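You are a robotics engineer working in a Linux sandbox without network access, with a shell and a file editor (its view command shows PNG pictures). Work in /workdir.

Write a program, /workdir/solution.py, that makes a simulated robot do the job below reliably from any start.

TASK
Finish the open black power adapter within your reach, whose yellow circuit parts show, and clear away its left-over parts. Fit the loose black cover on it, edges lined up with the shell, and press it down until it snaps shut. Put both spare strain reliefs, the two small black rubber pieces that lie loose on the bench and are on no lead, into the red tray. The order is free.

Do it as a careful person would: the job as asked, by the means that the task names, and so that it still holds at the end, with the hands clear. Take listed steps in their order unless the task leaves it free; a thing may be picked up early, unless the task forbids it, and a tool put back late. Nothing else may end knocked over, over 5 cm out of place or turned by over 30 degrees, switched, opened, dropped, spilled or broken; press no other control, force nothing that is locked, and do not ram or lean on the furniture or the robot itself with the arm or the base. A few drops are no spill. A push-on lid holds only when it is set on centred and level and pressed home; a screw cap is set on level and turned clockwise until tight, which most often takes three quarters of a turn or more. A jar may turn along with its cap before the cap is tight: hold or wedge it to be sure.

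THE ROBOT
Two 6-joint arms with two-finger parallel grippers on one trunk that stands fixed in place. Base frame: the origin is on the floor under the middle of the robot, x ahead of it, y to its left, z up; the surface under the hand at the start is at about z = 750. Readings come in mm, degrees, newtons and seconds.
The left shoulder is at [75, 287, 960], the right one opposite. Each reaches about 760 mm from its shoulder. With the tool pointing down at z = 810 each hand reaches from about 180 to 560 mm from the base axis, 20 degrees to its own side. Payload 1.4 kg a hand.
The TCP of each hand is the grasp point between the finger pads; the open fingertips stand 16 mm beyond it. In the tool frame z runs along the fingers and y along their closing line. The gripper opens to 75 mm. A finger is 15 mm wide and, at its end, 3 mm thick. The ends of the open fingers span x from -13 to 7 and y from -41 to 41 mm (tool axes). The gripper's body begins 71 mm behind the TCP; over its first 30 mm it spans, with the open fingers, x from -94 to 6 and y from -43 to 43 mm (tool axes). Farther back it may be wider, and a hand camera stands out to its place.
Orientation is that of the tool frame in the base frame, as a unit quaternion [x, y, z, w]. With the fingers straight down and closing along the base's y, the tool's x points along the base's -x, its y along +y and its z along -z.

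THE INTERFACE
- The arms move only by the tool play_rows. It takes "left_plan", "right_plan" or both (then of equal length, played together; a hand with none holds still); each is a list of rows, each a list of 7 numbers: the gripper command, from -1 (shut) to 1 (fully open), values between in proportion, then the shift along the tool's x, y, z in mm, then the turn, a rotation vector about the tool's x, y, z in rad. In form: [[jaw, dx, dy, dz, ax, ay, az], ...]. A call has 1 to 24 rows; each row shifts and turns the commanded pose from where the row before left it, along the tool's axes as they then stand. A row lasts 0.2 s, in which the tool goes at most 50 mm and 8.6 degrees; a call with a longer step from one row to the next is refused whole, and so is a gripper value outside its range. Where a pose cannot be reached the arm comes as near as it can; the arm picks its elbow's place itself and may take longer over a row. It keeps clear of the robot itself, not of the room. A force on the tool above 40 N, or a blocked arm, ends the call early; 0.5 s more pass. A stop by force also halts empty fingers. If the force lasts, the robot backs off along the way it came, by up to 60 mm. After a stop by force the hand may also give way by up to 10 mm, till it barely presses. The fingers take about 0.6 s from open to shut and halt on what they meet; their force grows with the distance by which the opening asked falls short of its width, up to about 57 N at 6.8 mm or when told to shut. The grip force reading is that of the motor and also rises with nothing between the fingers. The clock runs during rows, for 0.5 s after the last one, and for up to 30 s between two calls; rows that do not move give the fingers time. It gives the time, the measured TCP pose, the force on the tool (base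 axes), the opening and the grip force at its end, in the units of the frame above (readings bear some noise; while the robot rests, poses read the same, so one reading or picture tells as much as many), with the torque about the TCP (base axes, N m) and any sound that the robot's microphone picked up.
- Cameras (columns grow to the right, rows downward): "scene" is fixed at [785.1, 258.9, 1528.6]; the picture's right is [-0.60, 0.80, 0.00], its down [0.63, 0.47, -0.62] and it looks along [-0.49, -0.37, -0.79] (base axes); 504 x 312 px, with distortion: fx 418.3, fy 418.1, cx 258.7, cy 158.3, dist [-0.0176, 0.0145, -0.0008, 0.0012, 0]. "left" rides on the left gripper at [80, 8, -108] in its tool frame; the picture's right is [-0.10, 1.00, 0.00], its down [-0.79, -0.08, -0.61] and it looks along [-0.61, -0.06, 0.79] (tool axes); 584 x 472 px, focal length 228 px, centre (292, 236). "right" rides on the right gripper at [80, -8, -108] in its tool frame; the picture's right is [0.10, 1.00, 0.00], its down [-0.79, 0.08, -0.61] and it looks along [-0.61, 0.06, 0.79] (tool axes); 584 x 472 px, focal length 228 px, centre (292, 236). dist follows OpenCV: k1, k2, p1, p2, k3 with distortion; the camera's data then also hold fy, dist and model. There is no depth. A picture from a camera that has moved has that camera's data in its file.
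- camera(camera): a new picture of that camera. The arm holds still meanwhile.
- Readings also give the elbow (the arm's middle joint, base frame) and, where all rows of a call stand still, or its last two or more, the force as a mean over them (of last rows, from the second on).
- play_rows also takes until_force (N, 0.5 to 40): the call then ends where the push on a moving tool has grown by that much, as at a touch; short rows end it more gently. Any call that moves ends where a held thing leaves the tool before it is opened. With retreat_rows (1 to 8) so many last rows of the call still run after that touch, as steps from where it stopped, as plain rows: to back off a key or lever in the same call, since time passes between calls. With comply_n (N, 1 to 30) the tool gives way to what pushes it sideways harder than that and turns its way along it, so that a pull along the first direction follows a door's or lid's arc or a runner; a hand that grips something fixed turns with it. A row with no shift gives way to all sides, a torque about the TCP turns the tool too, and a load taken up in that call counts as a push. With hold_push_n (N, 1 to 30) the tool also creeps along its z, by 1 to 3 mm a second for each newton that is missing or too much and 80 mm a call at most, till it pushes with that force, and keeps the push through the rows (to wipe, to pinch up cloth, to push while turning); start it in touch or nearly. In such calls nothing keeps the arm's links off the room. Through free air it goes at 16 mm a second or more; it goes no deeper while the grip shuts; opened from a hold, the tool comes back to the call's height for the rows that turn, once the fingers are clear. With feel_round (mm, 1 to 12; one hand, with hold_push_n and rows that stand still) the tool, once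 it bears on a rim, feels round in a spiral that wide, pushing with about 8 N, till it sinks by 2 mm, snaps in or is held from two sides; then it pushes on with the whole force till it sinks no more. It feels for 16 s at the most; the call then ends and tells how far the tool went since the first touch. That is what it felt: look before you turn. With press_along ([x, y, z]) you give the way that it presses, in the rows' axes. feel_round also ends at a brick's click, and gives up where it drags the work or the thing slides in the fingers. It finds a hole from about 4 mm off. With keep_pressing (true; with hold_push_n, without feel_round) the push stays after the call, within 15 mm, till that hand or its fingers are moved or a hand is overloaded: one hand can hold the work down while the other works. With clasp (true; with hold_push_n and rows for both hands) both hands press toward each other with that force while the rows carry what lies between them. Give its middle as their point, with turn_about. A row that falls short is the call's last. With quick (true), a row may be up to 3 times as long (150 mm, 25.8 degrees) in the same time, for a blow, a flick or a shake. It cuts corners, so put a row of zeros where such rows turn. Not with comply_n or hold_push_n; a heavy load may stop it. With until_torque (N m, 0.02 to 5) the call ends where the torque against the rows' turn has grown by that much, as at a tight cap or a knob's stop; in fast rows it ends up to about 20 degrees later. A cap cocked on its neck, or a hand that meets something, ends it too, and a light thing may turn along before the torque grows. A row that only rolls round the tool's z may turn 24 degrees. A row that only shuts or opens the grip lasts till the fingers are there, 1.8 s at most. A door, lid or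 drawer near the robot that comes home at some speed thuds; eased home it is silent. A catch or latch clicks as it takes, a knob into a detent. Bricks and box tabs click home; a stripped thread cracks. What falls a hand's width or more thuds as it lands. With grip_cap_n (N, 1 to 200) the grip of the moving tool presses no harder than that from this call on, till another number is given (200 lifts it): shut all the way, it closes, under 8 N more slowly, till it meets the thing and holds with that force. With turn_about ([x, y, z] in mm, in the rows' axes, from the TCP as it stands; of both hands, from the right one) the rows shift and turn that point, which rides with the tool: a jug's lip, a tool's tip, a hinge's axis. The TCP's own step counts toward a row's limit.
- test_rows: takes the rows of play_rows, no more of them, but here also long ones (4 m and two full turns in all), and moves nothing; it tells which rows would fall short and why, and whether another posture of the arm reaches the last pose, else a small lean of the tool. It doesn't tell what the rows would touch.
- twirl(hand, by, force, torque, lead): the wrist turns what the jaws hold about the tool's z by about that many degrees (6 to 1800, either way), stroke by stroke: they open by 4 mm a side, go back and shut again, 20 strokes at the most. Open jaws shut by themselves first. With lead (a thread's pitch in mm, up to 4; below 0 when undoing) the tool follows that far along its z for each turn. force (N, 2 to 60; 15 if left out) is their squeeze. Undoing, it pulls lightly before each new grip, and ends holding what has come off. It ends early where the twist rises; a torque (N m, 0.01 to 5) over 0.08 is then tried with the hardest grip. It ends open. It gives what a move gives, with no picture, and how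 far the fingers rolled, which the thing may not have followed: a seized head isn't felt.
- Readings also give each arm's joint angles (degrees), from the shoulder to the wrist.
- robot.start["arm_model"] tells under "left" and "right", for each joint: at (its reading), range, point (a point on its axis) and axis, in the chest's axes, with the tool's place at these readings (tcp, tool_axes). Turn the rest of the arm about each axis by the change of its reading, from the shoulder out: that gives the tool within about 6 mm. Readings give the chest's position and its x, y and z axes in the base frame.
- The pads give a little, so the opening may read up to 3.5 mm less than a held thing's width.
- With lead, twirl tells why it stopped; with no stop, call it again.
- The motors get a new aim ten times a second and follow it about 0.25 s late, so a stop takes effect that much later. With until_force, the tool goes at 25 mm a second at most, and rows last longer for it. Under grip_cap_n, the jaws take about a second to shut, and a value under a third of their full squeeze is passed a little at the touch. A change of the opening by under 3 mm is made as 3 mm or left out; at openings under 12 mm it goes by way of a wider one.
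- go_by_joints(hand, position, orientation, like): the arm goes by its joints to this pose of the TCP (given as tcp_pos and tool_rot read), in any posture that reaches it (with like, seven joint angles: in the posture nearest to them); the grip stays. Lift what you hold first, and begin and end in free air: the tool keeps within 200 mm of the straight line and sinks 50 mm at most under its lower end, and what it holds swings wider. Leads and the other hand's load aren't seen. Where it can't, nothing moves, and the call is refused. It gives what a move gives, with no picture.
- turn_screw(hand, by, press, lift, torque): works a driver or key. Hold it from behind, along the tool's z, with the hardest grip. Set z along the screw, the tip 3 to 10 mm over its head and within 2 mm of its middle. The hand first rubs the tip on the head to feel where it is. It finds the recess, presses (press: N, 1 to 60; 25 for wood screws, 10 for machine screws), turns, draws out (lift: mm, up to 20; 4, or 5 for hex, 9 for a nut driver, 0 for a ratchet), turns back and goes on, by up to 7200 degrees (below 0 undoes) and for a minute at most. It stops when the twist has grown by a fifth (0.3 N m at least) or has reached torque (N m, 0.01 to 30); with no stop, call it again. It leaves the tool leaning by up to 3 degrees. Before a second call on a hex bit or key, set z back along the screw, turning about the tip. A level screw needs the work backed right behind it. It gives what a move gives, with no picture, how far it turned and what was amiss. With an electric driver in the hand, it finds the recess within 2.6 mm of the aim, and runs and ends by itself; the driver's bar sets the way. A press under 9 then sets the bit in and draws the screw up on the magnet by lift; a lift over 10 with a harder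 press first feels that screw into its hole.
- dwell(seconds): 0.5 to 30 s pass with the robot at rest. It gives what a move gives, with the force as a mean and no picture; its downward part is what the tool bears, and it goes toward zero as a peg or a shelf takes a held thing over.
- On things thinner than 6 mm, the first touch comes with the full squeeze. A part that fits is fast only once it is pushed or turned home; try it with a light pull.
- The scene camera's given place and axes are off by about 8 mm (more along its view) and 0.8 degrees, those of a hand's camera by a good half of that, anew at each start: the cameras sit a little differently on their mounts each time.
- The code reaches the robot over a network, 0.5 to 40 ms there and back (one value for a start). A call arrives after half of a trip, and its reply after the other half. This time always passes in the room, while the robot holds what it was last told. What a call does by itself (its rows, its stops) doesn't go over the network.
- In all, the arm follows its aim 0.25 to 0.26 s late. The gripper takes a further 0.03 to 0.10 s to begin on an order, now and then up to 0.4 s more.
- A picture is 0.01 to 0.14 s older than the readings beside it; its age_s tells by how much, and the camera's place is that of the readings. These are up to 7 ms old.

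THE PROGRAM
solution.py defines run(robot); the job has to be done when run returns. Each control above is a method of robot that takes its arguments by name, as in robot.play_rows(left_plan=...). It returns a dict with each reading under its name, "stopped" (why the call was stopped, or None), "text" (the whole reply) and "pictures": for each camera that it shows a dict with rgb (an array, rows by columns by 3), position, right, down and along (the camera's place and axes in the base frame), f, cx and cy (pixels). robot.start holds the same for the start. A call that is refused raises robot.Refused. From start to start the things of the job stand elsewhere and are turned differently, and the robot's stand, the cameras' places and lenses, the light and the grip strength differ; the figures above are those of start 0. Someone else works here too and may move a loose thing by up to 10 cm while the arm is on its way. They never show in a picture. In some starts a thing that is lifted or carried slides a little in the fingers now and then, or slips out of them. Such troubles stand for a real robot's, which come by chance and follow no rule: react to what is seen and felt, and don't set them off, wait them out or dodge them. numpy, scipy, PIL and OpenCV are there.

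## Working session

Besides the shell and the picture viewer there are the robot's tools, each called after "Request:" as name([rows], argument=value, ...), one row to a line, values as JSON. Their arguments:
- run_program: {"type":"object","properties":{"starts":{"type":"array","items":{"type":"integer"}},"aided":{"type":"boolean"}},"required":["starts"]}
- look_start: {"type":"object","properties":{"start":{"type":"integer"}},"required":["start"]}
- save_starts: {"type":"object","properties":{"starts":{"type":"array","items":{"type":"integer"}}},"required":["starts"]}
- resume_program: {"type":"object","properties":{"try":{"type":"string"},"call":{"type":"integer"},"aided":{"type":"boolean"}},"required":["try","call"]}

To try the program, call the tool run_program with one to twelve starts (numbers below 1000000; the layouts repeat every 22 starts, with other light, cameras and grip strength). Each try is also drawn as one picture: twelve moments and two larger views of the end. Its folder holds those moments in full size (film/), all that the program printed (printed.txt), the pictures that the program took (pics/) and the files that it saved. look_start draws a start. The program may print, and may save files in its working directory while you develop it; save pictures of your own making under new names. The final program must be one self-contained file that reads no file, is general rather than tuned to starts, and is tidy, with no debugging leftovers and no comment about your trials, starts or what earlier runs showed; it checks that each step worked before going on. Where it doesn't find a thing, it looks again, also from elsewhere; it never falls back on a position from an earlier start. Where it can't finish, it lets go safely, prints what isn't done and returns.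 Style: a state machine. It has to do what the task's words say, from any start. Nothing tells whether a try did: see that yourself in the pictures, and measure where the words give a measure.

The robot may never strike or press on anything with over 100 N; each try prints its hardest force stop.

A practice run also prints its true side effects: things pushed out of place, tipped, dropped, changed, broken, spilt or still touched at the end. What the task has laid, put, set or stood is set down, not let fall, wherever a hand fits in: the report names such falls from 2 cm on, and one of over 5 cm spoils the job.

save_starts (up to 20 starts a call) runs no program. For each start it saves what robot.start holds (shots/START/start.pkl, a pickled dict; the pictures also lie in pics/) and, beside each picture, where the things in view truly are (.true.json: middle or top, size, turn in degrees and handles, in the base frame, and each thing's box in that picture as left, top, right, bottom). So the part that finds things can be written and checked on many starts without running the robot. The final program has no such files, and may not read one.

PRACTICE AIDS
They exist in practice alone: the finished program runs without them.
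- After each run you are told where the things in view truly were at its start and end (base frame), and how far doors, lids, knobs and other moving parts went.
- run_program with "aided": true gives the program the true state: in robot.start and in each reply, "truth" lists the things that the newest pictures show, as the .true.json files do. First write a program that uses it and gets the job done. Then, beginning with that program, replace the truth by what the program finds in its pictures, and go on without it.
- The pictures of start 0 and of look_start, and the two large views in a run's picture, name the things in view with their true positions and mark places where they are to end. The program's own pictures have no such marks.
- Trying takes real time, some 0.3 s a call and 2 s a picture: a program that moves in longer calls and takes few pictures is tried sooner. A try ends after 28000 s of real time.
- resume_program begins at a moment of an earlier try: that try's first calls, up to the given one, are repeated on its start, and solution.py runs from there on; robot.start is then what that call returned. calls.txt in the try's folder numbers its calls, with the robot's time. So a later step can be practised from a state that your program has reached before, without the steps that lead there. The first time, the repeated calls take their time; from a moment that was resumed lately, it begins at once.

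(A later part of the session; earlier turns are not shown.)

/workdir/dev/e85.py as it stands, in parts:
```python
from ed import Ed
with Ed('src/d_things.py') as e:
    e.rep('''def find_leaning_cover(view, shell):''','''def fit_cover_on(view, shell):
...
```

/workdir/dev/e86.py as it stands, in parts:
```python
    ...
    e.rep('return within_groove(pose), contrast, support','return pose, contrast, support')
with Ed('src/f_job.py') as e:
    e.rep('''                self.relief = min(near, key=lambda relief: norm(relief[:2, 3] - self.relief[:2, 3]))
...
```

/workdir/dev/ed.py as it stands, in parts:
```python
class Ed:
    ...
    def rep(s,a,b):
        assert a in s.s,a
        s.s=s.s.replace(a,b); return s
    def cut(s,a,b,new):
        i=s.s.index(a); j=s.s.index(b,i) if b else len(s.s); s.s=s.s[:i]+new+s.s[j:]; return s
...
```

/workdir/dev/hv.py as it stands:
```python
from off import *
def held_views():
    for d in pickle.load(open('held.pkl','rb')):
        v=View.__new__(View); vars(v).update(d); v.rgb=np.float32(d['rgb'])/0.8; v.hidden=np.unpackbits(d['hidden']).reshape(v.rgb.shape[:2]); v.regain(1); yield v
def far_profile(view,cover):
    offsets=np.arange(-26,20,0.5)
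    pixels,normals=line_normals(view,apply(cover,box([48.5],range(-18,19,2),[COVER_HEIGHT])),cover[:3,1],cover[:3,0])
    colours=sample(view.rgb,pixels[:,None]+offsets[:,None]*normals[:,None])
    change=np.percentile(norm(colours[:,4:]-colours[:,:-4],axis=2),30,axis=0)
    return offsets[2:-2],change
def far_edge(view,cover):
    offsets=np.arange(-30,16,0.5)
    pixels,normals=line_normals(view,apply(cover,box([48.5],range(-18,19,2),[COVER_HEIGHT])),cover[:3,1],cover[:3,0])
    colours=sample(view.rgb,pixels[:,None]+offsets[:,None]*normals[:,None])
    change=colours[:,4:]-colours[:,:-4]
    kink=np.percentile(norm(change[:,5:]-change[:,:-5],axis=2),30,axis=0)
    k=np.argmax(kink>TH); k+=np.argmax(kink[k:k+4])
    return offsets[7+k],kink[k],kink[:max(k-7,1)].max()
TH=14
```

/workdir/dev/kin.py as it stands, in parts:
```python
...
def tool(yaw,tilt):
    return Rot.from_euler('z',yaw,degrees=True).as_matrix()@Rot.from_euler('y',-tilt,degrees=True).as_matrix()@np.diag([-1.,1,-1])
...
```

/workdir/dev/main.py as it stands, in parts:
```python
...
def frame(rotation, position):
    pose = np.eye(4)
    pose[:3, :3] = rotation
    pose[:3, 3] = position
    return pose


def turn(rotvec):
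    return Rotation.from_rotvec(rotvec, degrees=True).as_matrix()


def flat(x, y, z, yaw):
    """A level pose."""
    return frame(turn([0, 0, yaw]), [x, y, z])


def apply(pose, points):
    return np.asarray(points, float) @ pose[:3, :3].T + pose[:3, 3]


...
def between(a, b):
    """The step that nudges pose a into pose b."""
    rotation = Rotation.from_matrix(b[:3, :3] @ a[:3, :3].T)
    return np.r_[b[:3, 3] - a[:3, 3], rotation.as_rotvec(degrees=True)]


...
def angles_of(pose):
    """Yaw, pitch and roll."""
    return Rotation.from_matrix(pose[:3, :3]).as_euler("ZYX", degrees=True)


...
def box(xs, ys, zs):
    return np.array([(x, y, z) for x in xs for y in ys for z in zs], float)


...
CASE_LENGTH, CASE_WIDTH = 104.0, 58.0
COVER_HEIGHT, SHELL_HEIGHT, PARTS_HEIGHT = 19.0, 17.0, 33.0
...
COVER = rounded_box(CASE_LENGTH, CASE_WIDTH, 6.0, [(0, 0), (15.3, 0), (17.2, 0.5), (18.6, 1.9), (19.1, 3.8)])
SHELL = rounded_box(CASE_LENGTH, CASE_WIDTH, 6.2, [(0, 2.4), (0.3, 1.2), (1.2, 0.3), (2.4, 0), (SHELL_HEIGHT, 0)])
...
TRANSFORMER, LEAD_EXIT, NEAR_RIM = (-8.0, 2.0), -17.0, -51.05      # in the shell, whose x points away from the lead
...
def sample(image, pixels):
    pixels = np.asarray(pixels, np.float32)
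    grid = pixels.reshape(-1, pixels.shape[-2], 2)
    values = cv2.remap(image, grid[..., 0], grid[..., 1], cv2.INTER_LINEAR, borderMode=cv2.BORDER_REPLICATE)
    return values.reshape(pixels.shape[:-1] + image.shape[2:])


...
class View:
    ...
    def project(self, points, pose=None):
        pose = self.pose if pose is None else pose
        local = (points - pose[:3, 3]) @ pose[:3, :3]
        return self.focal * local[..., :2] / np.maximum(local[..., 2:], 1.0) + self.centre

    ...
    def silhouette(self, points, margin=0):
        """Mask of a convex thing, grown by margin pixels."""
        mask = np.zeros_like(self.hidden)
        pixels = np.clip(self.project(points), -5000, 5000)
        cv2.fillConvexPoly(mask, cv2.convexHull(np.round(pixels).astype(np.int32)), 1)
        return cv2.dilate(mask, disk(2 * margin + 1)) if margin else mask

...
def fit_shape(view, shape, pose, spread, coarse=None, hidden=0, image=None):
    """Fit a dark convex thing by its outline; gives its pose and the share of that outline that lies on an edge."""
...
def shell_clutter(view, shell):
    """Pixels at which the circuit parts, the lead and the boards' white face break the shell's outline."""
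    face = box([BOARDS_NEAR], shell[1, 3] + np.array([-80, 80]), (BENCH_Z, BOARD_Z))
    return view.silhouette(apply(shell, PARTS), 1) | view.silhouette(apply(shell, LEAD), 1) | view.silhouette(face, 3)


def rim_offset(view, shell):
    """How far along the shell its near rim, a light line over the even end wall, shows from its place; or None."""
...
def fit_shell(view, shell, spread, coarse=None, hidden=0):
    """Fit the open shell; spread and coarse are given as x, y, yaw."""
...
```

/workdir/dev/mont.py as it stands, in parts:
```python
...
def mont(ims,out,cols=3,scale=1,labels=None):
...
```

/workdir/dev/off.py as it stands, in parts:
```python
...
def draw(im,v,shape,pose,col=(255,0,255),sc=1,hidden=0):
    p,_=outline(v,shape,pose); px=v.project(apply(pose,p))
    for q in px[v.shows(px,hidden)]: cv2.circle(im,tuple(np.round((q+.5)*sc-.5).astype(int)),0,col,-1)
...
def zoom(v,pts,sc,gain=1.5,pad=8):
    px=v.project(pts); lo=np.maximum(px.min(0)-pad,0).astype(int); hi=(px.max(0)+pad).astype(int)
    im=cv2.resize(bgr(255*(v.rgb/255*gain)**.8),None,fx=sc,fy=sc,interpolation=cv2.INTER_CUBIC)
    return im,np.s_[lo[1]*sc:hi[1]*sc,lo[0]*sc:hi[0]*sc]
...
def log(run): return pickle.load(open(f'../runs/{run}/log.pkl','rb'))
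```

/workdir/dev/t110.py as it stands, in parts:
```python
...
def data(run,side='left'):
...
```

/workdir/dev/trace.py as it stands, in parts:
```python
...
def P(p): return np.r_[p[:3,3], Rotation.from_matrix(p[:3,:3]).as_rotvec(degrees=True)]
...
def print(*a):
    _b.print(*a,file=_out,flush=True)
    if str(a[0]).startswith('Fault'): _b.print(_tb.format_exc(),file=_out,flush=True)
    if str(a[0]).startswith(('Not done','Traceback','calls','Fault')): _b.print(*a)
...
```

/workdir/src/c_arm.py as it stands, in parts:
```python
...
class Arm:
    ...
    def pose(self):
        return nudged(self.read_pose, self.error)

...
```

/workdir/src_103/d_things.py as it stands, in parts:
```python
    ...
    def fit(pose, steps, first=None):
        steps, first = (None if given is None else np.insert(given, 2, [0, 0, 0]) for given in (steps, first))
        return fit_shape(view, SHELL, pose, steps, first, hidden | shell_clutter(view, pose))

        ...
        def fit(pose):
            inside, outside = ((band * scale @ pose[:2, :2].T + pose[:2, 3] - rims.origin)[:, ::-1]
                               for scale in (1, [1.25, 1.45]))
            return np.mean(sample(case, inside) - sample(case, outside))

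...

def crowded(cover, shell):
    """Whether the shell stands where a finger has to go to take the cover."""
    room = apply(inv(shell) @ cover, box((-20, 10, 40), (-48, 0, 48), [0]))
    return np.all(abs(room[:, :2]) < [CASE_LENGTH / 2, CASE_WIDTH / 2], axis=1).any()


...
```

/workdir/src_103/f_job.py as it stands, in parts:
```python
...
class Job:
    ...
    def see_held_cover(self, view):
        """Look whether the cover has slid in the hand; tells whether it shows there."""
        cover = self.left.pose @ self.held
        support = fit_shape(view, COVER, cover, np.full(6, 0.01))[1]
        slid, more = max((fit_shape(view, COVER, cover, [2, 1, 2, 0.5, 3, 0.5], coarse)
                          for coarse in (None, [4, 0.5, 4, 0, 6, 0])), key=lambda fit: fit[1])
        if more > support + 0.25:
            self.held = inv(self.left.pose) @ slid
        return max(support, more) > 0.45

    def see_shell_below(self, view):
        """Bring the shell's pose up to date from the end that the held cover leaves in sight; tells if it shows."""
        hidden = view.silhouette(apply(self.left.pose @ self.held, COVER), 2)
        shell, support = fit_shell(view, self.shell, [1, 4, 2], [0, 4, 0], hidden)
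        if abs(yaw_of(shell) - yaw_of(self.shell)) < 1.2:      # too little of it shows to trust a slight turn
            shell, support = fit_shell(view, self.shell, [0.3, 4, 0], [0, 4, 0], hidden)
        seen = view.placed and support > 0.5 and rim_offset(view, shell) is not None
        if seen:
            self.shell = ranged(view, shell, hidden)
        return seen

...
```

```bash
cd /workdir/dev; python3 - <<'EOF'
from ed import Ed
with Ed('src/d_things.py') as e:
    e.rep('''def crowded(cover, shell):''','''def dipped(cover, angle):
    """The cover, turned about its near end so that its far end hangs lower."""
    return cover @ frame(turn([0, angle, 0]), [-CASE_LENGTH / 2, 0, 0]) @ flat(CASE_LENGTH / 2, 0, 0, 0)


def far_end_dip(view, cover):
    """How much lower than supposed a held cover's far end hangs: its top may shine, but is smooth up to that end."""
    back, _, up = apply(inv(cover), view.pose[:3, 3]) - [-CASE_LENGTH / 2, 0, COVER_HEIGHT]
    angles = np.arange(0.6 * np.degrees(np.arctan2(up, -back)), -3, -0.25)
    edge = box([CASE_LENGTH / 2 - 3.5], range(-18, 19, 2), [COVER_HEIGHT])
    colours = sample(view.rgb, view.project(np.array([apply(dipped(cover, angle), edge) for angle in angles])))
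    change = colours[4:] - colours[:-4]
    kink = np.percentile(norm(change[5:] - change[:-5], axis=2), 30, axis=1)
    first = np.argmax(kink > 15)
    return max(angles[7 + first + np.argmax(kink[first:first + 4])], 0) if kink[first] > 15 else 0


def fit_held_cover(view, cover):
    """The pose of a cover that may have slid in the hand, and its support."""
    support = fit_shape(view, COVER, cover, np.full(6, 0.01))[1]
    slid, more = max((fit_shape(view, COVER, cover, [2, 1, 2, 0.5, 3, 0.5], coarse)
                      for coarse in (None, [4, 0.5, 4, 0, 6, 0])), key=lambda fit: fit[1])
    if more > support + 0.25:
        cover = slid
    for _ in range(2):
        dip = far_end_dip(view, cover)
        if dip > 1.3:
            cover, support = fit_shape(view, COVER, dipped(cover, dip), [2, 0.5, 2, 0, 0, 0])
    return cover, max(support, more)


def crowded(cover, shell):''')
with Ed('src/f_job.py') as e:
    e.cut('''        cover = self.left.pose @ self.held
        support = fit_shape''','''    def see_shell_below''','''        cover, support = fit_held_cover(view, self.left.pose @ self.held)
        self.held = inv(self.left.pose) @ cover
        return support > 0.45

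''')
EOF
./build.sh; cat > t115.py <<'EOF'
from hv import *
last=None; n=0; E=[]
for v in held_views():
    cov=v.tool@v.held; k,a=v.T
    d=far_end_dip(v,cov); new,s=fit_held_cover(v,cov); ch=between(cov,new)
    if d>1.3 or norm(ch)>0.1:
        print(v.run,v.call,'dip %.1f'%d,'change',ch,'s %.2f'%s,'pitch %.1f z %.1f'%(angles_of(new)[1],new[2,3]+9.5),'true',k and k['tilt'],k and k['centre'][2], 'rel x %.1f'%apply(inv(v.shell),apply(new,[0,0,9.5]))[0], 'true', k and a and '%.1f'%apply(inv(flat(*a['centre'][:2],765.5,a['yaw']+90)),k['centre'])[0])
EOF
time python3 t115.py | cut -c1-200
```

```text
1924 solution.py
094_start265 1169 dip 0.0 change [ 0.6 -0.2 -3.  -0.3 -5.  -0.2] s 0.69 pitch -4.5 z 786.3 true 0 791.0 rel x -1.9 true -2.0
094_start265 1173 dip 0.3 change [ 0.6 -0.1 -3.  -0.3 -5.  -0.1] s 0.71 pitch -4.5 z 786.3 true 0 791.0 rel x -1.9 true -2.0
094_start265 1181 dip 0.0 change [ 0.6 -0.1 -2.9 -0.3 -5.  -0.1] s 0.72 pitch -4.5 z 786.2 true 0 791.0 rel x -2.2 true -2.8
095_start265 1122 dip 0.1 change [-0.5  0.   4.   0.1  1.8  0.1] s 0.55 pitch 1.8 z 793.5 true 0 791.0 rel x 0.0 true 0.0
097_start287 101 dip 2.5 change [ -1.4  -0.3 -34.8  -0.2   9.7  -0.5] s 0.62 pitch 10.0 z 756.3 true 2 789.0 rel x 0.8 true -0.0
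098_start280 75 dip 1.6 change [-0.4 -0.1 -0.6 -0.1  1.6 -0. ] s 0.62 pitch -0.2 z 804.3 true 1 805.0 rel x -0.6 true -0.7
098_start282 72 dip 2.6 change [-0.6 -0.1 -4.4 -0.1  2.6 -0. ] s 0.52 pitch 2.9 z 802.3 true 2 804.0 rel x -3.7 true -4.3
098_start282 86 dip 3.1 change [-0.3  0.  -2.3 -0.1  3.1 -0. ] s 0.48 pitch 0.3 z 799.2 true 1 800.0 rel x -0.4 true -0.7
098_start282 114 dip 3.1 change [-0.3  0.  -2.3 -0.1  3.1 -0. ] s 0.49 pitch 2.9 z 800.4 true 4 802.0 rel x 1.4 true 0.7
098_start282 122 dip 3.1 change [-0.4 -0.  -2.4 -0.1  3.1  0. ] s 0.49 pitch 3.0 z 798.4 true 4 800.0 rel x 0.2 true 0.0
098_start282 152 dip 3.1 change [-0.6 -0.  -2.5 -0.1  3.1  0. ] s 0.46 pitch 2.5 z 788.0 true 3 789.0 rel x 3.0 true 2.8
098_start282 166 dip 3.1 change [-0.3 -0.  -2.4  0.   3.1  0. ] s 0.55 pitch 3.2 z 803.8 true 4 805.0 rel x -1.3 true -0.7
098_start282 172 dip 3.1 change [-0.3 -0.1 -2.5  0.   3.1  0. ] s 0.55 pitch 3.0 z 801.7 true 4 803.0 rel x 0.9 true 0.0
098_start282 194 dip 3.1 change [-0.4  0.  -2.4  0.1  3.1  0. ] s 0.54 pitch 3.0 z 799.4 true 4 801.0 rel x -0.3 true -0.7
098_start282 196 dip 3.1 change [-0.4  0.  -2.4  0.1  3.1  0. ] s 0.53 pitch 2.9 z 799.3 true 4 801.0 rel x -0.3 true -0.7
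098_start282 254 dip 1.1 change [ 0.1 -0.1 -1.  -0.2  0.3 -0.1] s 0.69 pitch -0.4 z 803.2 true 0 804.0 rel x 0.7 true -0.7
098_start282 265 dip 0.6 change [ 0.4 -0.  -4.  -0.2 -3.4 -0. ] s 0.67 pitch -3.7 z 786.0 true 0 790.0 rel x -0.6 true -1.4
098_start282 272 dip 0.6 change [ 0.5  0.1 -4.8 -0.1 -4.3  0.1] s 0.65 pitch -4.7 z 785.9 true 0 791.0 rel x 0.1 true -0.7
101_start309 93 dip 4.9 change [-0.9 -0.1 -5.7 -0.2  4.9  0. ] s 0.47 pitch 5.2 z 799.3 true 3 801.0 rel x -6.6 true -7.7
101_start309 107 dip 1.4 change [-0.4 -0.  -0.8 -0.1  1.4  0. ] s 0.58 pitch 1.4 z 797.8 true 2 800.0 rel x 0.8 true -0.0
101_start309 121 dip 1.4 change [-0.5  0.  -0.7 -0.   1.4 -0. ] s 0.64 pitch 1.9 z 800.8 true 3 803.0 rel x -0.7 true -1.5
101_start309 124 dip 1.6 change [-0.5  0.  -0.9 -0.1  1.6 -0. ] s 0.66 pitch 1.9 z 800.7 true 2 803.0 rel x 0.3 true -0.0
101_start309 144 dip 1.4 change [-0.4  0.  -0.8 -0.   1.4 -0. ] s 0.65 pitch 1.9 z 800.9 true 3 803.0 rel x -0.4 true -1.4
101_start309 147 dip 1.4 change [-0.5 -0.  -0.7 -0.   1.4 -0. ] s 0.64 pitch 1.9 z 800.9 true 3 803.0 rel x -0.6 true -1.4
101_start309 165 dip 1.1 change [-0.4 -0.3 -1.1 -0.1  1.5 -0.3] s 0.62 pitch 1.2 z 788.1 true 1 791.0 rel x 1.2 true 0.7
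101_start309 182 dip 1.1 change [-0.4 -0.3 -1.1 -0.1  1.6 -0.4] s 0.62 pitch 1.5 z 788.3 true 2 791.0 rel x 0.3 true -0.7
101_start319 90 dip 1.6 change [-0.5  0.  -0.8 -0.   1.6  0. ] s 0.63 pitch 1.4 z 803.2 true 2 805.0 rel x 0.8 true -0.0
104_start339 73 dip 5.8 change [-0.8 -0.  -4.9 -0.2  5.8  0. ] s 0.62 pitch 1.3 z 799.8 true 2 801.0 rel x -4.8 true -4.9
104_start339 114 dip 6.3 change [-1.5 -0.  -4.9 -0.2  6.3  0. ] s 0.60 pitch 5.8 z 800.6 true 6 802.0 rel x 0.6 true 0.7
104_start339 144 dip 6.1 change [-1.2 -0.1 -4.9 -0.2  6.1  0. ] s 0.56 pitch 5.9 z 787.7 true 6 789.0 rel x 1.0 true -0.0
104_start339 164 dip 6.1 change [  1.4  -0.1 -10.6  -0.2  -1.5  -0.2] s 0.55 pitch -1.8 z 781.7 true 6 789.0 rel x 2.3 true -0.0
104_start339 193 dip 6.1 change [-1.3 -0.1 -4.9 -0.2  6.1 -0. ] s 0.48 pitch 5.9 z 789.6 true 6 791.0 rel x 1.2 true -0.0
104_start339 208 dip 10.1 change [-1.7 -0.  -7.9 -0.3 10.1  0. ] s 0.61 pitch 5.4 z 798.7 true 6 801.0 rel x -0.1 true -0.7
104_start339 242 dip 10.3 change [-1.8  0.  -8.1 -0.4 10.2  0.1] s 0.68 pitch 6.7 z 805.2 true 8 806.0 rel x 7.9 true 7.2
104_start339 256 dip 11.8 change [-2.5  0.  -9.1 -0.4 11.7  0.1] s 0.59 pitch 8.8 z 806.0 true 9 808.0 rel x 10.9 true 10.0
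104_start339 269 dip 11.8 change [-2.6 -0.  -9.1 -0.4 11.7  0.1] s 0.67 pitch 9.7 z 808.0 true 10 810.0 rel x 6.5 true 5.8
104_start339 281 dip 11.5 change [-2.4 -0.  -9.  -0.4 11.5  0.1] s 0.63 pitch 9.4 z 809.7 true 10 811.0 rel x 8.0 true 7.2
104_start339 293 dip 11.5 change [-2.4 -0.  -9.  -0.4 11.5  0.1] s 0.63 pitch 9.3 z 813.5 true 10 815.0 rel x 10.1 true 9.3
104_start339 311 dip 11.5 change [-2.5 -0.  -9.1 -0.4 11.5  0.1] s 0.67 pitch 9.9 z 804.6 true 10 806.0 rel x 5.7 true 5.0
104_start339 324 dip 11.5 change [-2.4 -0.  -9.  -0.4 11.5  0.1] s 0.65 pitch 9.1 z 812.1 true 9 814.0 rel x 10.1 true 9.3
104_start339 339 dip 11.3 change [-2.4 -0.  -9.  -0.4 11.2  0.1] s 0.67 pitch 9.5 z 805.1 true 10 807.0 rel x 5.8 true 5.0
104_start339 380 dip 11.3 change [-2.  -0.1 -9.3 -0.4 11.2  0. ] s 0.45 pitch 10.4 z 796.8 true 11 799.0 rel x 1.4 true 2.1
104_start339 390 dip 11.3 change [-2.2 -0.1 -9.1 -0.4 11.2  0. ] s 0.48 pitch 10.8 z 797.4 true 11 799.0 rel x 2.0 true -0.0
104_start339 399 dip 11.5 change [-2.7  0.  -9.1 -0.2 11.5  0.1] s 0.58 pitch 10.9 z 804.3 true 11 806.0 rel x 3.0 true 2.1
104_start339 1146 dip 9.0 change [-1.9 -0.  -7.3 -0.7  9.   0.1] s 0.58 pitch 7.9 z 795.3 true 8 797.0 rel x -1.6 true -1.1
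104_start339 1162 dip 8.7 change [-1.9 -0.1 -7.  -0.7  8.7  0. ] s 0.57 pitch 8.5 z 799.3 true 9 801.0 rel x -0.3 true 0.2
104_start339 1203 dip 8.7 change [-2.  -0.1 -7.  -0.4  8.7 -0. ] s 0.56 pitch 9.1 z 796.5 true 9 798.0 rel x -1.0 true -2.1
104_start339 1244 dip 8.5 change [-1.8  0.1 -7.2 -0.1  8.5  0. ] s 0.69 pitch 8.2 z 800.4 true 8 802.0 rel x 3.1 true 2.7
104_start339 1263 dip 8.5 change [-2.1  0.1 -7.6  0.1  8.5 -0. ] s 0.45 pitch 8.6 z 797.7 true 9 800.0 rel x -0.7 true -1.1
104_start339 1265 dip 8.5 change [-2.1  0.1 -7.7  0.1  8.5 -0. ] s 0.45 pitch 8.6 z 797.7 true 9 800.0 rel x -0.7 true -1.1
104_start347 153 dip 0.0 change [ 2.   0.1 -4.3  0.1 -6.1 -0.2] s 0.67 pitch -6.3 z 785.5 true 0 792.0 rel x 1.4 true 0.7
104_start347 156 dip 0.0 change [ -0.7  -0.  -31.7  -0.2   7.3  -0.5] s 0.62 pitch 7.3 z 758.2 true 0 792.0 rel x 0.7 true -0.0
104_start347 176 dip 0.0 change [ 0.2 -0.2 -2.7  0.2 -5.8  0. ] s 0.67 pitch -5.7 z 787.1 true 0 791.0 rel x -1.1 true -0.7
real	0m42.370s
user	0m41.782s
sys	0m0.787s
```

```bash
cd /workdir/dev; cat > t116.py <<'EOF'
from t110 import *
np.set_printoptions(precision=2,suppress=True,linewidth=200)
run=sys.argv[1]; lo,hi=map(int,sys.argv[2].split(','))
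D=data(run); L=log(run)
for r in D[(D[:,0]>=lo)&(D[:,0]<=hi)]:
    i=int(r[0]); T={t['name']:t for t in L[i][2].get('truth') or []}; c=T.get('adapter cover')
    print(i,len(L[i][1]['left_plan']),'da',r[2:5],'dq',r[8:11],'lead',r[14:17],'q',r[20:23].round(1),L[i][2]['left_tcp_pos'],L[i][2]['left_ft_force'],L[i][2]['left_width'],L[i][2]['left_gripper_force'],c and (c['centre'],c['tilt']))
EOF
python3 t116.py 104_start339 67,75; python3 t116.py 104_start339 510,515;  python3 t116.py 104_start339 1141,1147; python3 t116.py 098_start282 67,73; python3 t116.py 101_start309 88,94
```

```text
67 1 da [-0.02  0.45 -0.7 ] dq [ 0.04  0.01 -0.  ] lead [-0.02  0.41 -0.38] q [60.  66.7 14. ] [621.8, 85.2, 784.4] [-6.7, 2.1, 1.2] 75.0 0.0 ([629.0, 78.0, 765.0], 0)
68 1 da [0. 0. 0.] dq [-0.04 -0.    0.01] lead [ 0.02  0.41 -0.39] q [60.  66.7 14. ] [621.9, 85.2, 784.7] [-2.1, 1.2, 0.3] 75.0 0.0 ([629.0, 78.0, 765.0], 0)
69 3 da [0. 0. 0.] dq [ 0.02 -0.01 -0.01] lead [ 0.    0.42 -0.38] q [60.  66.7 14. ] [622.2, 85.8, 784.6] [-2.9, 0.6, 0.2] 57.3 32.9 ([630.0, 78.0, 766.0], 0)
71 6 da [-5.01 -3.69  7.82] dq [-3.12 -3.69  7.61] lead [-1.89  0.42 -0.17] q [56.9 63.  21.6] [621.2, 84.5, 823.4] [1.3, 0.9, -2.4] 57.3 33.3 ([629.0, 79.0, 803.0], 1)
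72 7 da [-10.42  20.97 -12.92] dq [-11.26  21.51 -12.9 ] lead [-1.06 -0.13 -0.19] q [45.6 84.5  8.7] [546.5, 21.1, 824.3] [3.4, -0.9, -3.4] 57.1 32.0 ([556.0, 18.0, 801.0], 2)
74 1 da [ 1.86 -0.29  0.58] dq [ 0.13  0.38 -0.72] lead [ 0.68 -0.8   1.1 ] q [45.7 84.9  8. ] [546.8, 21.2, 822.3] [-0.3, 0.1, 1.6] 57.0 31.8 ([556.0, 18.0, 800.0], 2)
75 1 da [ 0.34 -0.18  0.16] dq [ 0.16 -0.22 -0.01] lead [ 0.86 -0.76  1.27] q [45.9 84.6  8. ] [547.4, 20.5, 822.2] [-2.3, 1.3, 1.3] 57.0 31.3 ([557.0, 17.0, 800.0], 2)
510 1 da [0. 0. 0.] dq [ 0.01 -0.   -0.  ] lead [-0.03  1.38 -1.  ] q [61.9 62.6 16.3] [625.2, 75.1, 784.3] [1.4, -0.9, 1.1] 75.0 0.0 ([633.0, 70.0, 765.0], 0)
511 3 da [0. 0. 0.] dq [-0.    0.24 -0.37] lead [-0.03  1.15 -0.63] q [61.9 62.9 16. ] [625.7, 75.9, 783.5] [1.8, -0.2, 1.6] 57.4 37.4 ([634.0, 71.0, 766.0], 0)
513 7 da [-4.86 -4.63  8.16] dq [-3.43 -3.51  7.19] lead [-1.47  0.04  0.34] q [58.5 59.4 23.2] [626.2, 75.9, 825.8] [1.1, -0.8, -2.7] 57.4 37.2 ([634.0, 71.0, 806.0], 0)
514 7 da [-13.75  27.4  -16.12] dq [-13.65  26.31 -15.07] lead [-1.57  1.12 -0.7 ] q [44.8 85.7  8.1] [543.4, 21.5, 825.0] [8.4, -4.4, -1.5] 57.4 36.7 ([553.0, 19.0, 805.0], 1)
1141 1 da [0. 0. 0.] dq [0.03 0.02 0.01] lead [-0.3   1.49 -0.66] q [68.7 50.  21.7] [640.4, 54.1, 780.4] [-1.1, 0.1, 0.4] 75.0 0.1 ([648.0, 48.0, 765.0], 0)
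1142 3 da [0. 0. 0.] dq [-0.05 -0.03 -0.07] lead [-0.25  1.52 -0.59] q [68.6 49.9 21.7] [641.1, 54.5, 781.3] [1.3, -1.4, 1.2] 57.4 36.5 ([649.0, 48.0, 766.0], 0)
1144 7 da [-4.05 -5.88  8.42] dq [-1.83 -7.18  9.18] lead [-2.47  2.82 -1.36] q [66.8 42.8 30.9] [643.6, 52.0, 827.7] [14.7, -5.0, -1.3] 57.4 36.5 ([651.0, 47.0, 811.0], 0)
1145 8 da [-21.11  41.54 -21.72] dq [-21.86  43.07 -22.29] lead [-1.73  1.29 -0.79] q [45.  85.8  8.6] [542.8, 26.3, 822.1] [6.8, -2.9, -0.8] 57.1 30.4 ([553.0, 23.0, 797.0], 8)
1147 1 da [ 2.37 -1.71  1.17] dq [ 0.17 -0.26  0.31] lead [ 0.48 -0.16  0.07] q [45.1 85.6  8.9] [542.4, 25.8, 821.4] [-4.1, 3.4, 1.2] 57.1 29.3 ([553.0, 23.0, 798.0], 8)
67 1 da [0. 0. 0.] dq [0.01 0.01 0.01] lead [-0.01 -0.25  0.26] q [55.6 70.8 27.1] [555.1, 79.9, 778.8] [2.4, -1.1, 0.1] 75.0 0.0 ([559.0, 78.0, 765.0], 0)
68 3 da [0. 0. 0.] dq [-0.02 -0.01  0.1 ] lead [ 0.01 -0.24  0.16] q [55.6 70.8 27.2] [555.1, 80.6, 778.9] [-2.5, 0.7, -0.4] 57.4 33.6 ([559.0, 77.0, 766.0], 0)
70 6 da [-4.71 -3.79  7.74] dq [-3.78 -3.46  7.83] lead [-0.92 -0.58  0.07] q [51.8 67.3 35. ] [552.5, 80.8, 822.3] [9.6, -3.6, -0.8] 57.2 32.8 ([556.0, 78.0, 805.0], 2)
71 7 da [-8.52 16.68 -9.63] dq [-8.57 15.86 -8.96] lead [-0.87  0.25 -0.59] q [43.2 83.2 26.1] [480.8, 18.1, 822.2] [7.5, -4.6, -1.3] 57.2 32.0 ([485.0, 16.0, 804.0], 2)
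73 1 da [ 1.67 -0.67 -0.16] dq [ 0.17  0.01 -0.87] lead [ 0.63 -0.43  0.11] q [43.4 83.2 25.2] [483.3, 16.3, 821.8] [-2.9, 2.6, 0.7] 57.2 31.9 ([488.0, 15.0, 805.0], 1)
88 1 da [0. 0. 0.] dq [ 0.01  0.05 -0.05] lead [ 0.05 -0.54  0.41] q [63.1 57.1 28.4] [589.4, 47.6, 782.4] [3.5, 0.5, -0.9] 75.0 0.1 ([594.0, 43.0, 765.0], 0)
89 3 da [0. 0. 0.] dq [ 0.02 -0.22  0.57] lead [ 0.03 -0.32 -0.16] q [63.1 56.9 29. ] [588.5, 48.5, 782.6] [-2.9, 1.5, 0.0] 57.3 34.9 ([594.0, 43.0, 766.0], 0)
91 6 da [-4.16 -4.58  8.35] dq [-2.66 -4.83  8.14] lead [-1.47 -0.06  0.05] q [60.4 52.1 37.1] [586.7, 47.6, 824.6] [1.8, -0.3, -2.4] 57.0 32.6 ([592.0, 44.0, 800.0], 3)
92 7 da [-10.23  20.79 -12.24] dq [-10.73  20.38 -11.5 ] lead [-0.98  0.34 -0.69] q [49.7 72.4 25.6] [514.4, -13.1, 825.1] [5.0, -3.0, -1.6] 57.0 32.2 ([521.0, -14.0, 801.0], 3)
94 1 da [ 1.78 -0.76 -0.11] dq [ 0.13  0.11 -0.69] lead [ 0.67 -0.53 -0.11] q [49.8 72.6 24.9] [515.7, -14.4, 824.3] [-1.5, 2.1, 0.7] 57.0 32.5 ([523.0, -15.0, 801.0], 2)
```

```bash
cd /workdir/dev; cat > t117.py <<'EOF'
from hv import *
ims=[];lab=[]
for v in held_views():
    hid=v.silhouette(apply(v.tool@v.held,COVER),2)
    shell,s=fit_shell(v,v.shell,[.3,4,0],[0,4,0],hid); ro=rim_offset(v,shell)
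    if s<0.75 or ro is None:
        print(v.run,v.call,'%.2f'%s,ro,P(v.shell),between(v.shell,shell)[:3],apply(inv(v.shell),v.pose[:3,3]))
        if v.run=='104_start339' and v.call in (515,532,600,696,707,1146):
            im,sl=zoom(v,np.r_[apply(v.shell,box([-62,-20],(-38,38),(0,17)))],4,1.8,6); draw(im,v,SHELL,shell,(0,255,0),sc=4,hidden=hid|shell_clutter(v,shell))
            for q in v.project(apply(shell,box([NEAR_RIM],range(-9,20,3),[SHELL_HEIGHT]))): cv2.circle(im,tuple(np.round((q+.5)*4-.5).astype(int)),1,(0,0,255),-1)
            ims.append(im[sl]); lab.append(str(v.call))
mont(ims,'../view/m.png',3,0.9,lab)
EOF
python3 t117.py | cut -c1-170 | tail -50
```

```text
094_start265 497 0.73 -2.4868995751603507e-14 [ -4.1 -67.1 755.1  -0.   -0.1  -1.2] [-0.1 -0.  -0. ] [-144.5    7.8  103. ]
094_start266 89 0.73 -2.4868995751603507e-14 [-17.2  22.1 754.2   0.   -0.    1.7] [-0.1 -0.  -0. ] [-129.     5.2  111.2]
094_start268 64 0.50 -2.4868995751603507e-14 [-18.1  59.8 755.7   0.   -0.1   1.9] [ 0.8 -0.2  0. ] [-99.2  11.2 151.3]
094_start270 84 0.55 -2.4868995751603507e-14 [-17.9  96.3 755.7  -0.    0.3   2. ] [0. 0. 0.] [-123.5    9.2  130.5]
094_start270 93 0.58 -2.4868995751603507e-14 [-17.9  96.6 755.7  -0.    0.3   2. ] [-0.1 -0.   0. ] [-120.3    8.5  125.5]
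094_start270 116 0.59 -2.4868995751603507e-14 [-18.2  96.8 755.7  -0.    0.3   2. ] [0. 0. 0.] [-119.4    8.6  114.3]
094_start270 119 0.59 -2.4868995751603507e-14 [-18.2  96.9 755.7  -0.    0.3   2. ] [-0.1 -0.2  0. ] [-119.7    8.5  114.4]
094_start275 97 0.69 -2.4868995751603507e-14 [-17.3 109.1 754.4  -0.    0.    1.5] [ 0.1 -1.   0. ] [-133.7    3.7  101.4]
095_start276 71 0.00 -2.4868995751603507e-14 [-17.8  52.  753.9   0.   -0.1   1.8] [ 1.4 -0.   0. ] [-103.6   10.   155.5]
095_start276 110 0.00 -2.4868995751603507e-14 [-16.7  53.9 753.9   0.   -0.    2. ] [ 0.2 -2.4  0. ] [-102.1    9.3  158. ]
095_start276 182 0.00 -2.4868995751603507e-14 [-16.7  52.4 753.9   0.   -0.1   1.9] [0.3 0.  0. ] [-102.     9.1  154.6]
095_start276 228 0.00 -2.4868995751603507e-14 [-16.6  53.8 753.8   0.   -0.    1.9] [-5.5 -0.2 -0. ] [-103.7    8.5  156.4]
098_start282 152 0.46 -2.4868995751603507e-14 [-19.1  -0.3 754.1  -0.   -0.1  -0. ] [-0.3 -0.1 -0. ] [-115.8    4.6  104.9]
098_start282 166 0.36 -2.4868995751603507e-14 [-19.1  -0.3 754.1  -0.   -0.1  -0. ] [-1.6  0.6 -0. ] [-119.4    8.3  122.2]
098_start282 172 0.49 -2.4868995751603507e-14 [-20.4  -1.9 753.6  -0.   -0.1  -2.4] [-0.2  0.  -0. ] [-117.7    5.2  120.1]
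098_start282 194 0.48 -2.4868995751603507e-14 [-20.4  -1.9 753.6  -0.   -0.1  -2.4] [-0.5 -0.4 -0. ] [-118.6    8.3  117.5]
098_start282 196 0.45 -2.4868995751603507e-14 [-20.4  -1.9 753.6  -0.   -0.1  -2.4] [-0.5 -0.4 -0. ] [-118.6    8.4  117.4]
098_start282 243 0.73 -2.4868995751603507e-14 [-21.5  -1.2 754.7   0.   -0.1   0.1] [ 0.   0.1 -0. ] [-127.3   10.2  109. ]
098_start282 254 0.71 -2.4868995751603507e-14 [-21.2  -1.1 754.4   0.   -0.1   0.1] [-0.  0. -0.] [-125.1    9.3  105.6]
098_start282 265 0.47 -2.4868995751603507e-14 [-21.2  -1.1 754.4   0.   -0.1   0.1] [ 0.2 -0.2  0. ] [-125.6    9.3   92.6]
098_start282 272 0.54 -2.4868995751603507e-14 [-21.2  -0.6 754.5   0.   -0.1   0.1] [-0.1 -0.  -0. ] [-124.9    9.2   92.7]
101_start308 93 0.72 -2.4868995751603507e-14 [-17.6  -7.1 753.5  -0.    0.3   6. ] [-0.  0.  0.] [-126.6    8.2  121.8]
104_start339 515 0.49 -2.4868995751603507e-14 [-25.6 -15.1 754.9   0.   -0.3   3.8] [-0.6  0.2 -0. ] [-151.4   11.3   98.9]
104_start339 532 0.48 -2.4868995751603507e-14 [-25.6 -15.1 754.9   0.   -0.3   3.8] [-0.7  0.8 -0. ] [-152.    10.3   99.5]
104_start339 534 0.49 -2.4868995751603507e-14 [-25.6 -15.1 754.9   0.   -0.3   3.8] [-0.6  0.8 -0. ] [-152.    10.3   99.7]
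104_start339 588 0.57 -2.4868995751603507e-14 [-26.5 -14.7 755.    0.   -0.3   3.9] [ 0. -0.  0.] [-152.7   13.7  100.2]
104_start339 600 0.46 -2.4868995751603507e-14 [-26.5 -14.7 755.    0.   -0.3   3.9] [-0.   0.7  0. ] [-151.5   10.2   98.6]
104_start339 604 0.50 -2.4868995751603507e-14 [-26.5 -14.7 755.    0.   -0.3   3.9] [0.  0.6 0. ] [-151.4   10.2   98.5]
104_start339 606 0.49 -2.4868995751603507e-14 [-26.5 -14.7 755.    0.   -0.3   3.9] [-0.   0.6  0. ] [-151.5   10.2   98.6]
104_start339 656 0.50 -2.4868995751603507e-14 [-26.2 -14.9 754.8   0.   -0.3   3.8] [-0. -0.  0.] [-152.2   14.6  101.4]
104_start339 666 0.49 -2.4868995751603507e-14 [-26.2 -14.9 754.8   0.   -0.3   3.8] [ 0.1 -0.2  0. ] [-151.1    9.2  100.7]
104_start339 668 0.51 -2.4868995751603507e-14 [-26.2 -15.1 754.9   0.   -0.3   3.8] [-0. -0.  0.] [-151.1    9.3  100.7]
104_start339 696 0.45 -2.4868995751603507e-14 [-26.2 -15.1 754.9   0.   -0.3   3.8] [-2.   0.3 -0. ] [-152.3    8.9   86. ]
104_start339 707 0.43 0.09999999999997478 [-26.2 -15.1 754.9   0.   -0.3   3.8] [-2.1  0.5 -0. ] [-151.7    9.2   83.7]
104_start339 709 0.40 -2.4868995751603507e-14 [-26.2 -15.1 754.9   0.   -0.3   3.8] [-2.   0.6 -0. ] [-151.8    9.2   83.8]
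104_start339 711 0.42 -2.4868995751603507e-14 [-26.2 -15.1 754.9   0.   -0.3   3.8] [-2.   0.6 -0. ] [-151.9    9.1   83.9]
104_start339 713 0.42 -2.4868995751603507e-14 [-26.2 -15.1 754.9   0.   -0.3   3.8] [-2.   0.5 -0. ] [-152.     9.    83.9]
104_start339 715 0.42 -2.4868995751603507e-14 [-26.2 -15.1 754.9   0.   -0.3   3.8] [-2.   0.7 -0. ] [-152.1    9.1   83.8]
104_start339 1072 0.49 -2.4868995751603507e-14 [-28.3 -12.9 754.2   0.   -0.2   4.2] [1.7 0.  0. ] [-152.4    9.6  100.7]
104_start339 1075 0.49 -2.4868995751603507e-14 [-28.3 -12.9 754.2   0.   -0.2   4.2] [ 1.8 -0.   0. ] [-150.4    9.8  100.9]
104_start339 1077 0.49 -2.4868995751603507e-14 [-28.3 -12.9 754.2   0.   -0.2   4.2] [1.8 0.1 0. ] [-150.4    9.8  101. ]
104_start339 1146 0.50 -2.4868995751603507e-14 [-26.9 -12.9 754.2   0.   -0.3   4.3] [-0.2 -3.2 -0. ] [-154.    12.4   97.3]
104_start339 1162 0.55 -2.4868995751603507e-14 [-27.1 -18.5 754.5   0.   -0.3   2.4] [ 0. -0.  0.] [-152.    10.5  102.9]
104_start339 1203 0.53 -2.4868995751603507e-14 [-27.4 -25.  754.7   0.   -0.3   0.6] [-0.1 -0.  -0. ] [-152.1   11.2  101.5]
104_start339 1244 0.52 -2.4868995751603507e-14 [-27.7 -29.8 754.9  -0.   -0.3  -1. ] [ 0. -0.  0.] [-148.7   12.6  103.7]
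104_start339 1263 0.39 -2.4868995751603507e-14 [-27.7 -29.8 754.9  -0.   -0.3  -1. ] [-0.3 -4.5 -0. ] [-151.7   10.1  102.3]
104_start339 1265 0.45 -2.4868995751603507e-14 [-27.7 -29.8 754.9  -0.   -0.3  -1. ] [-0.2 -4.5 -0. ] [-151.8   10.1  102.5]
104_start339 1577 0.50 -2.4868995751603507e-14 [-28.  -35.4 753.9  -0.   -0.1  -3.5] [ 0.6 -0.7  0. ] [-152.8    9.6   98.9]
104_start339 1599 0.48 -2.4868995751603507e-14 [-28.  -35.4 753.9  -0.   -0.1  -3.5] [ 0.8 -0.2  0. ] [-150.     9.2  100.6]
104_start339 1601 0.40 -2.4868995751603507e-14 [-28.  -35.4 753.9  -0.   -0.1  -3.5] [ 0.8 -0.1  0. ] [-150.1    9.2  100.9]
```

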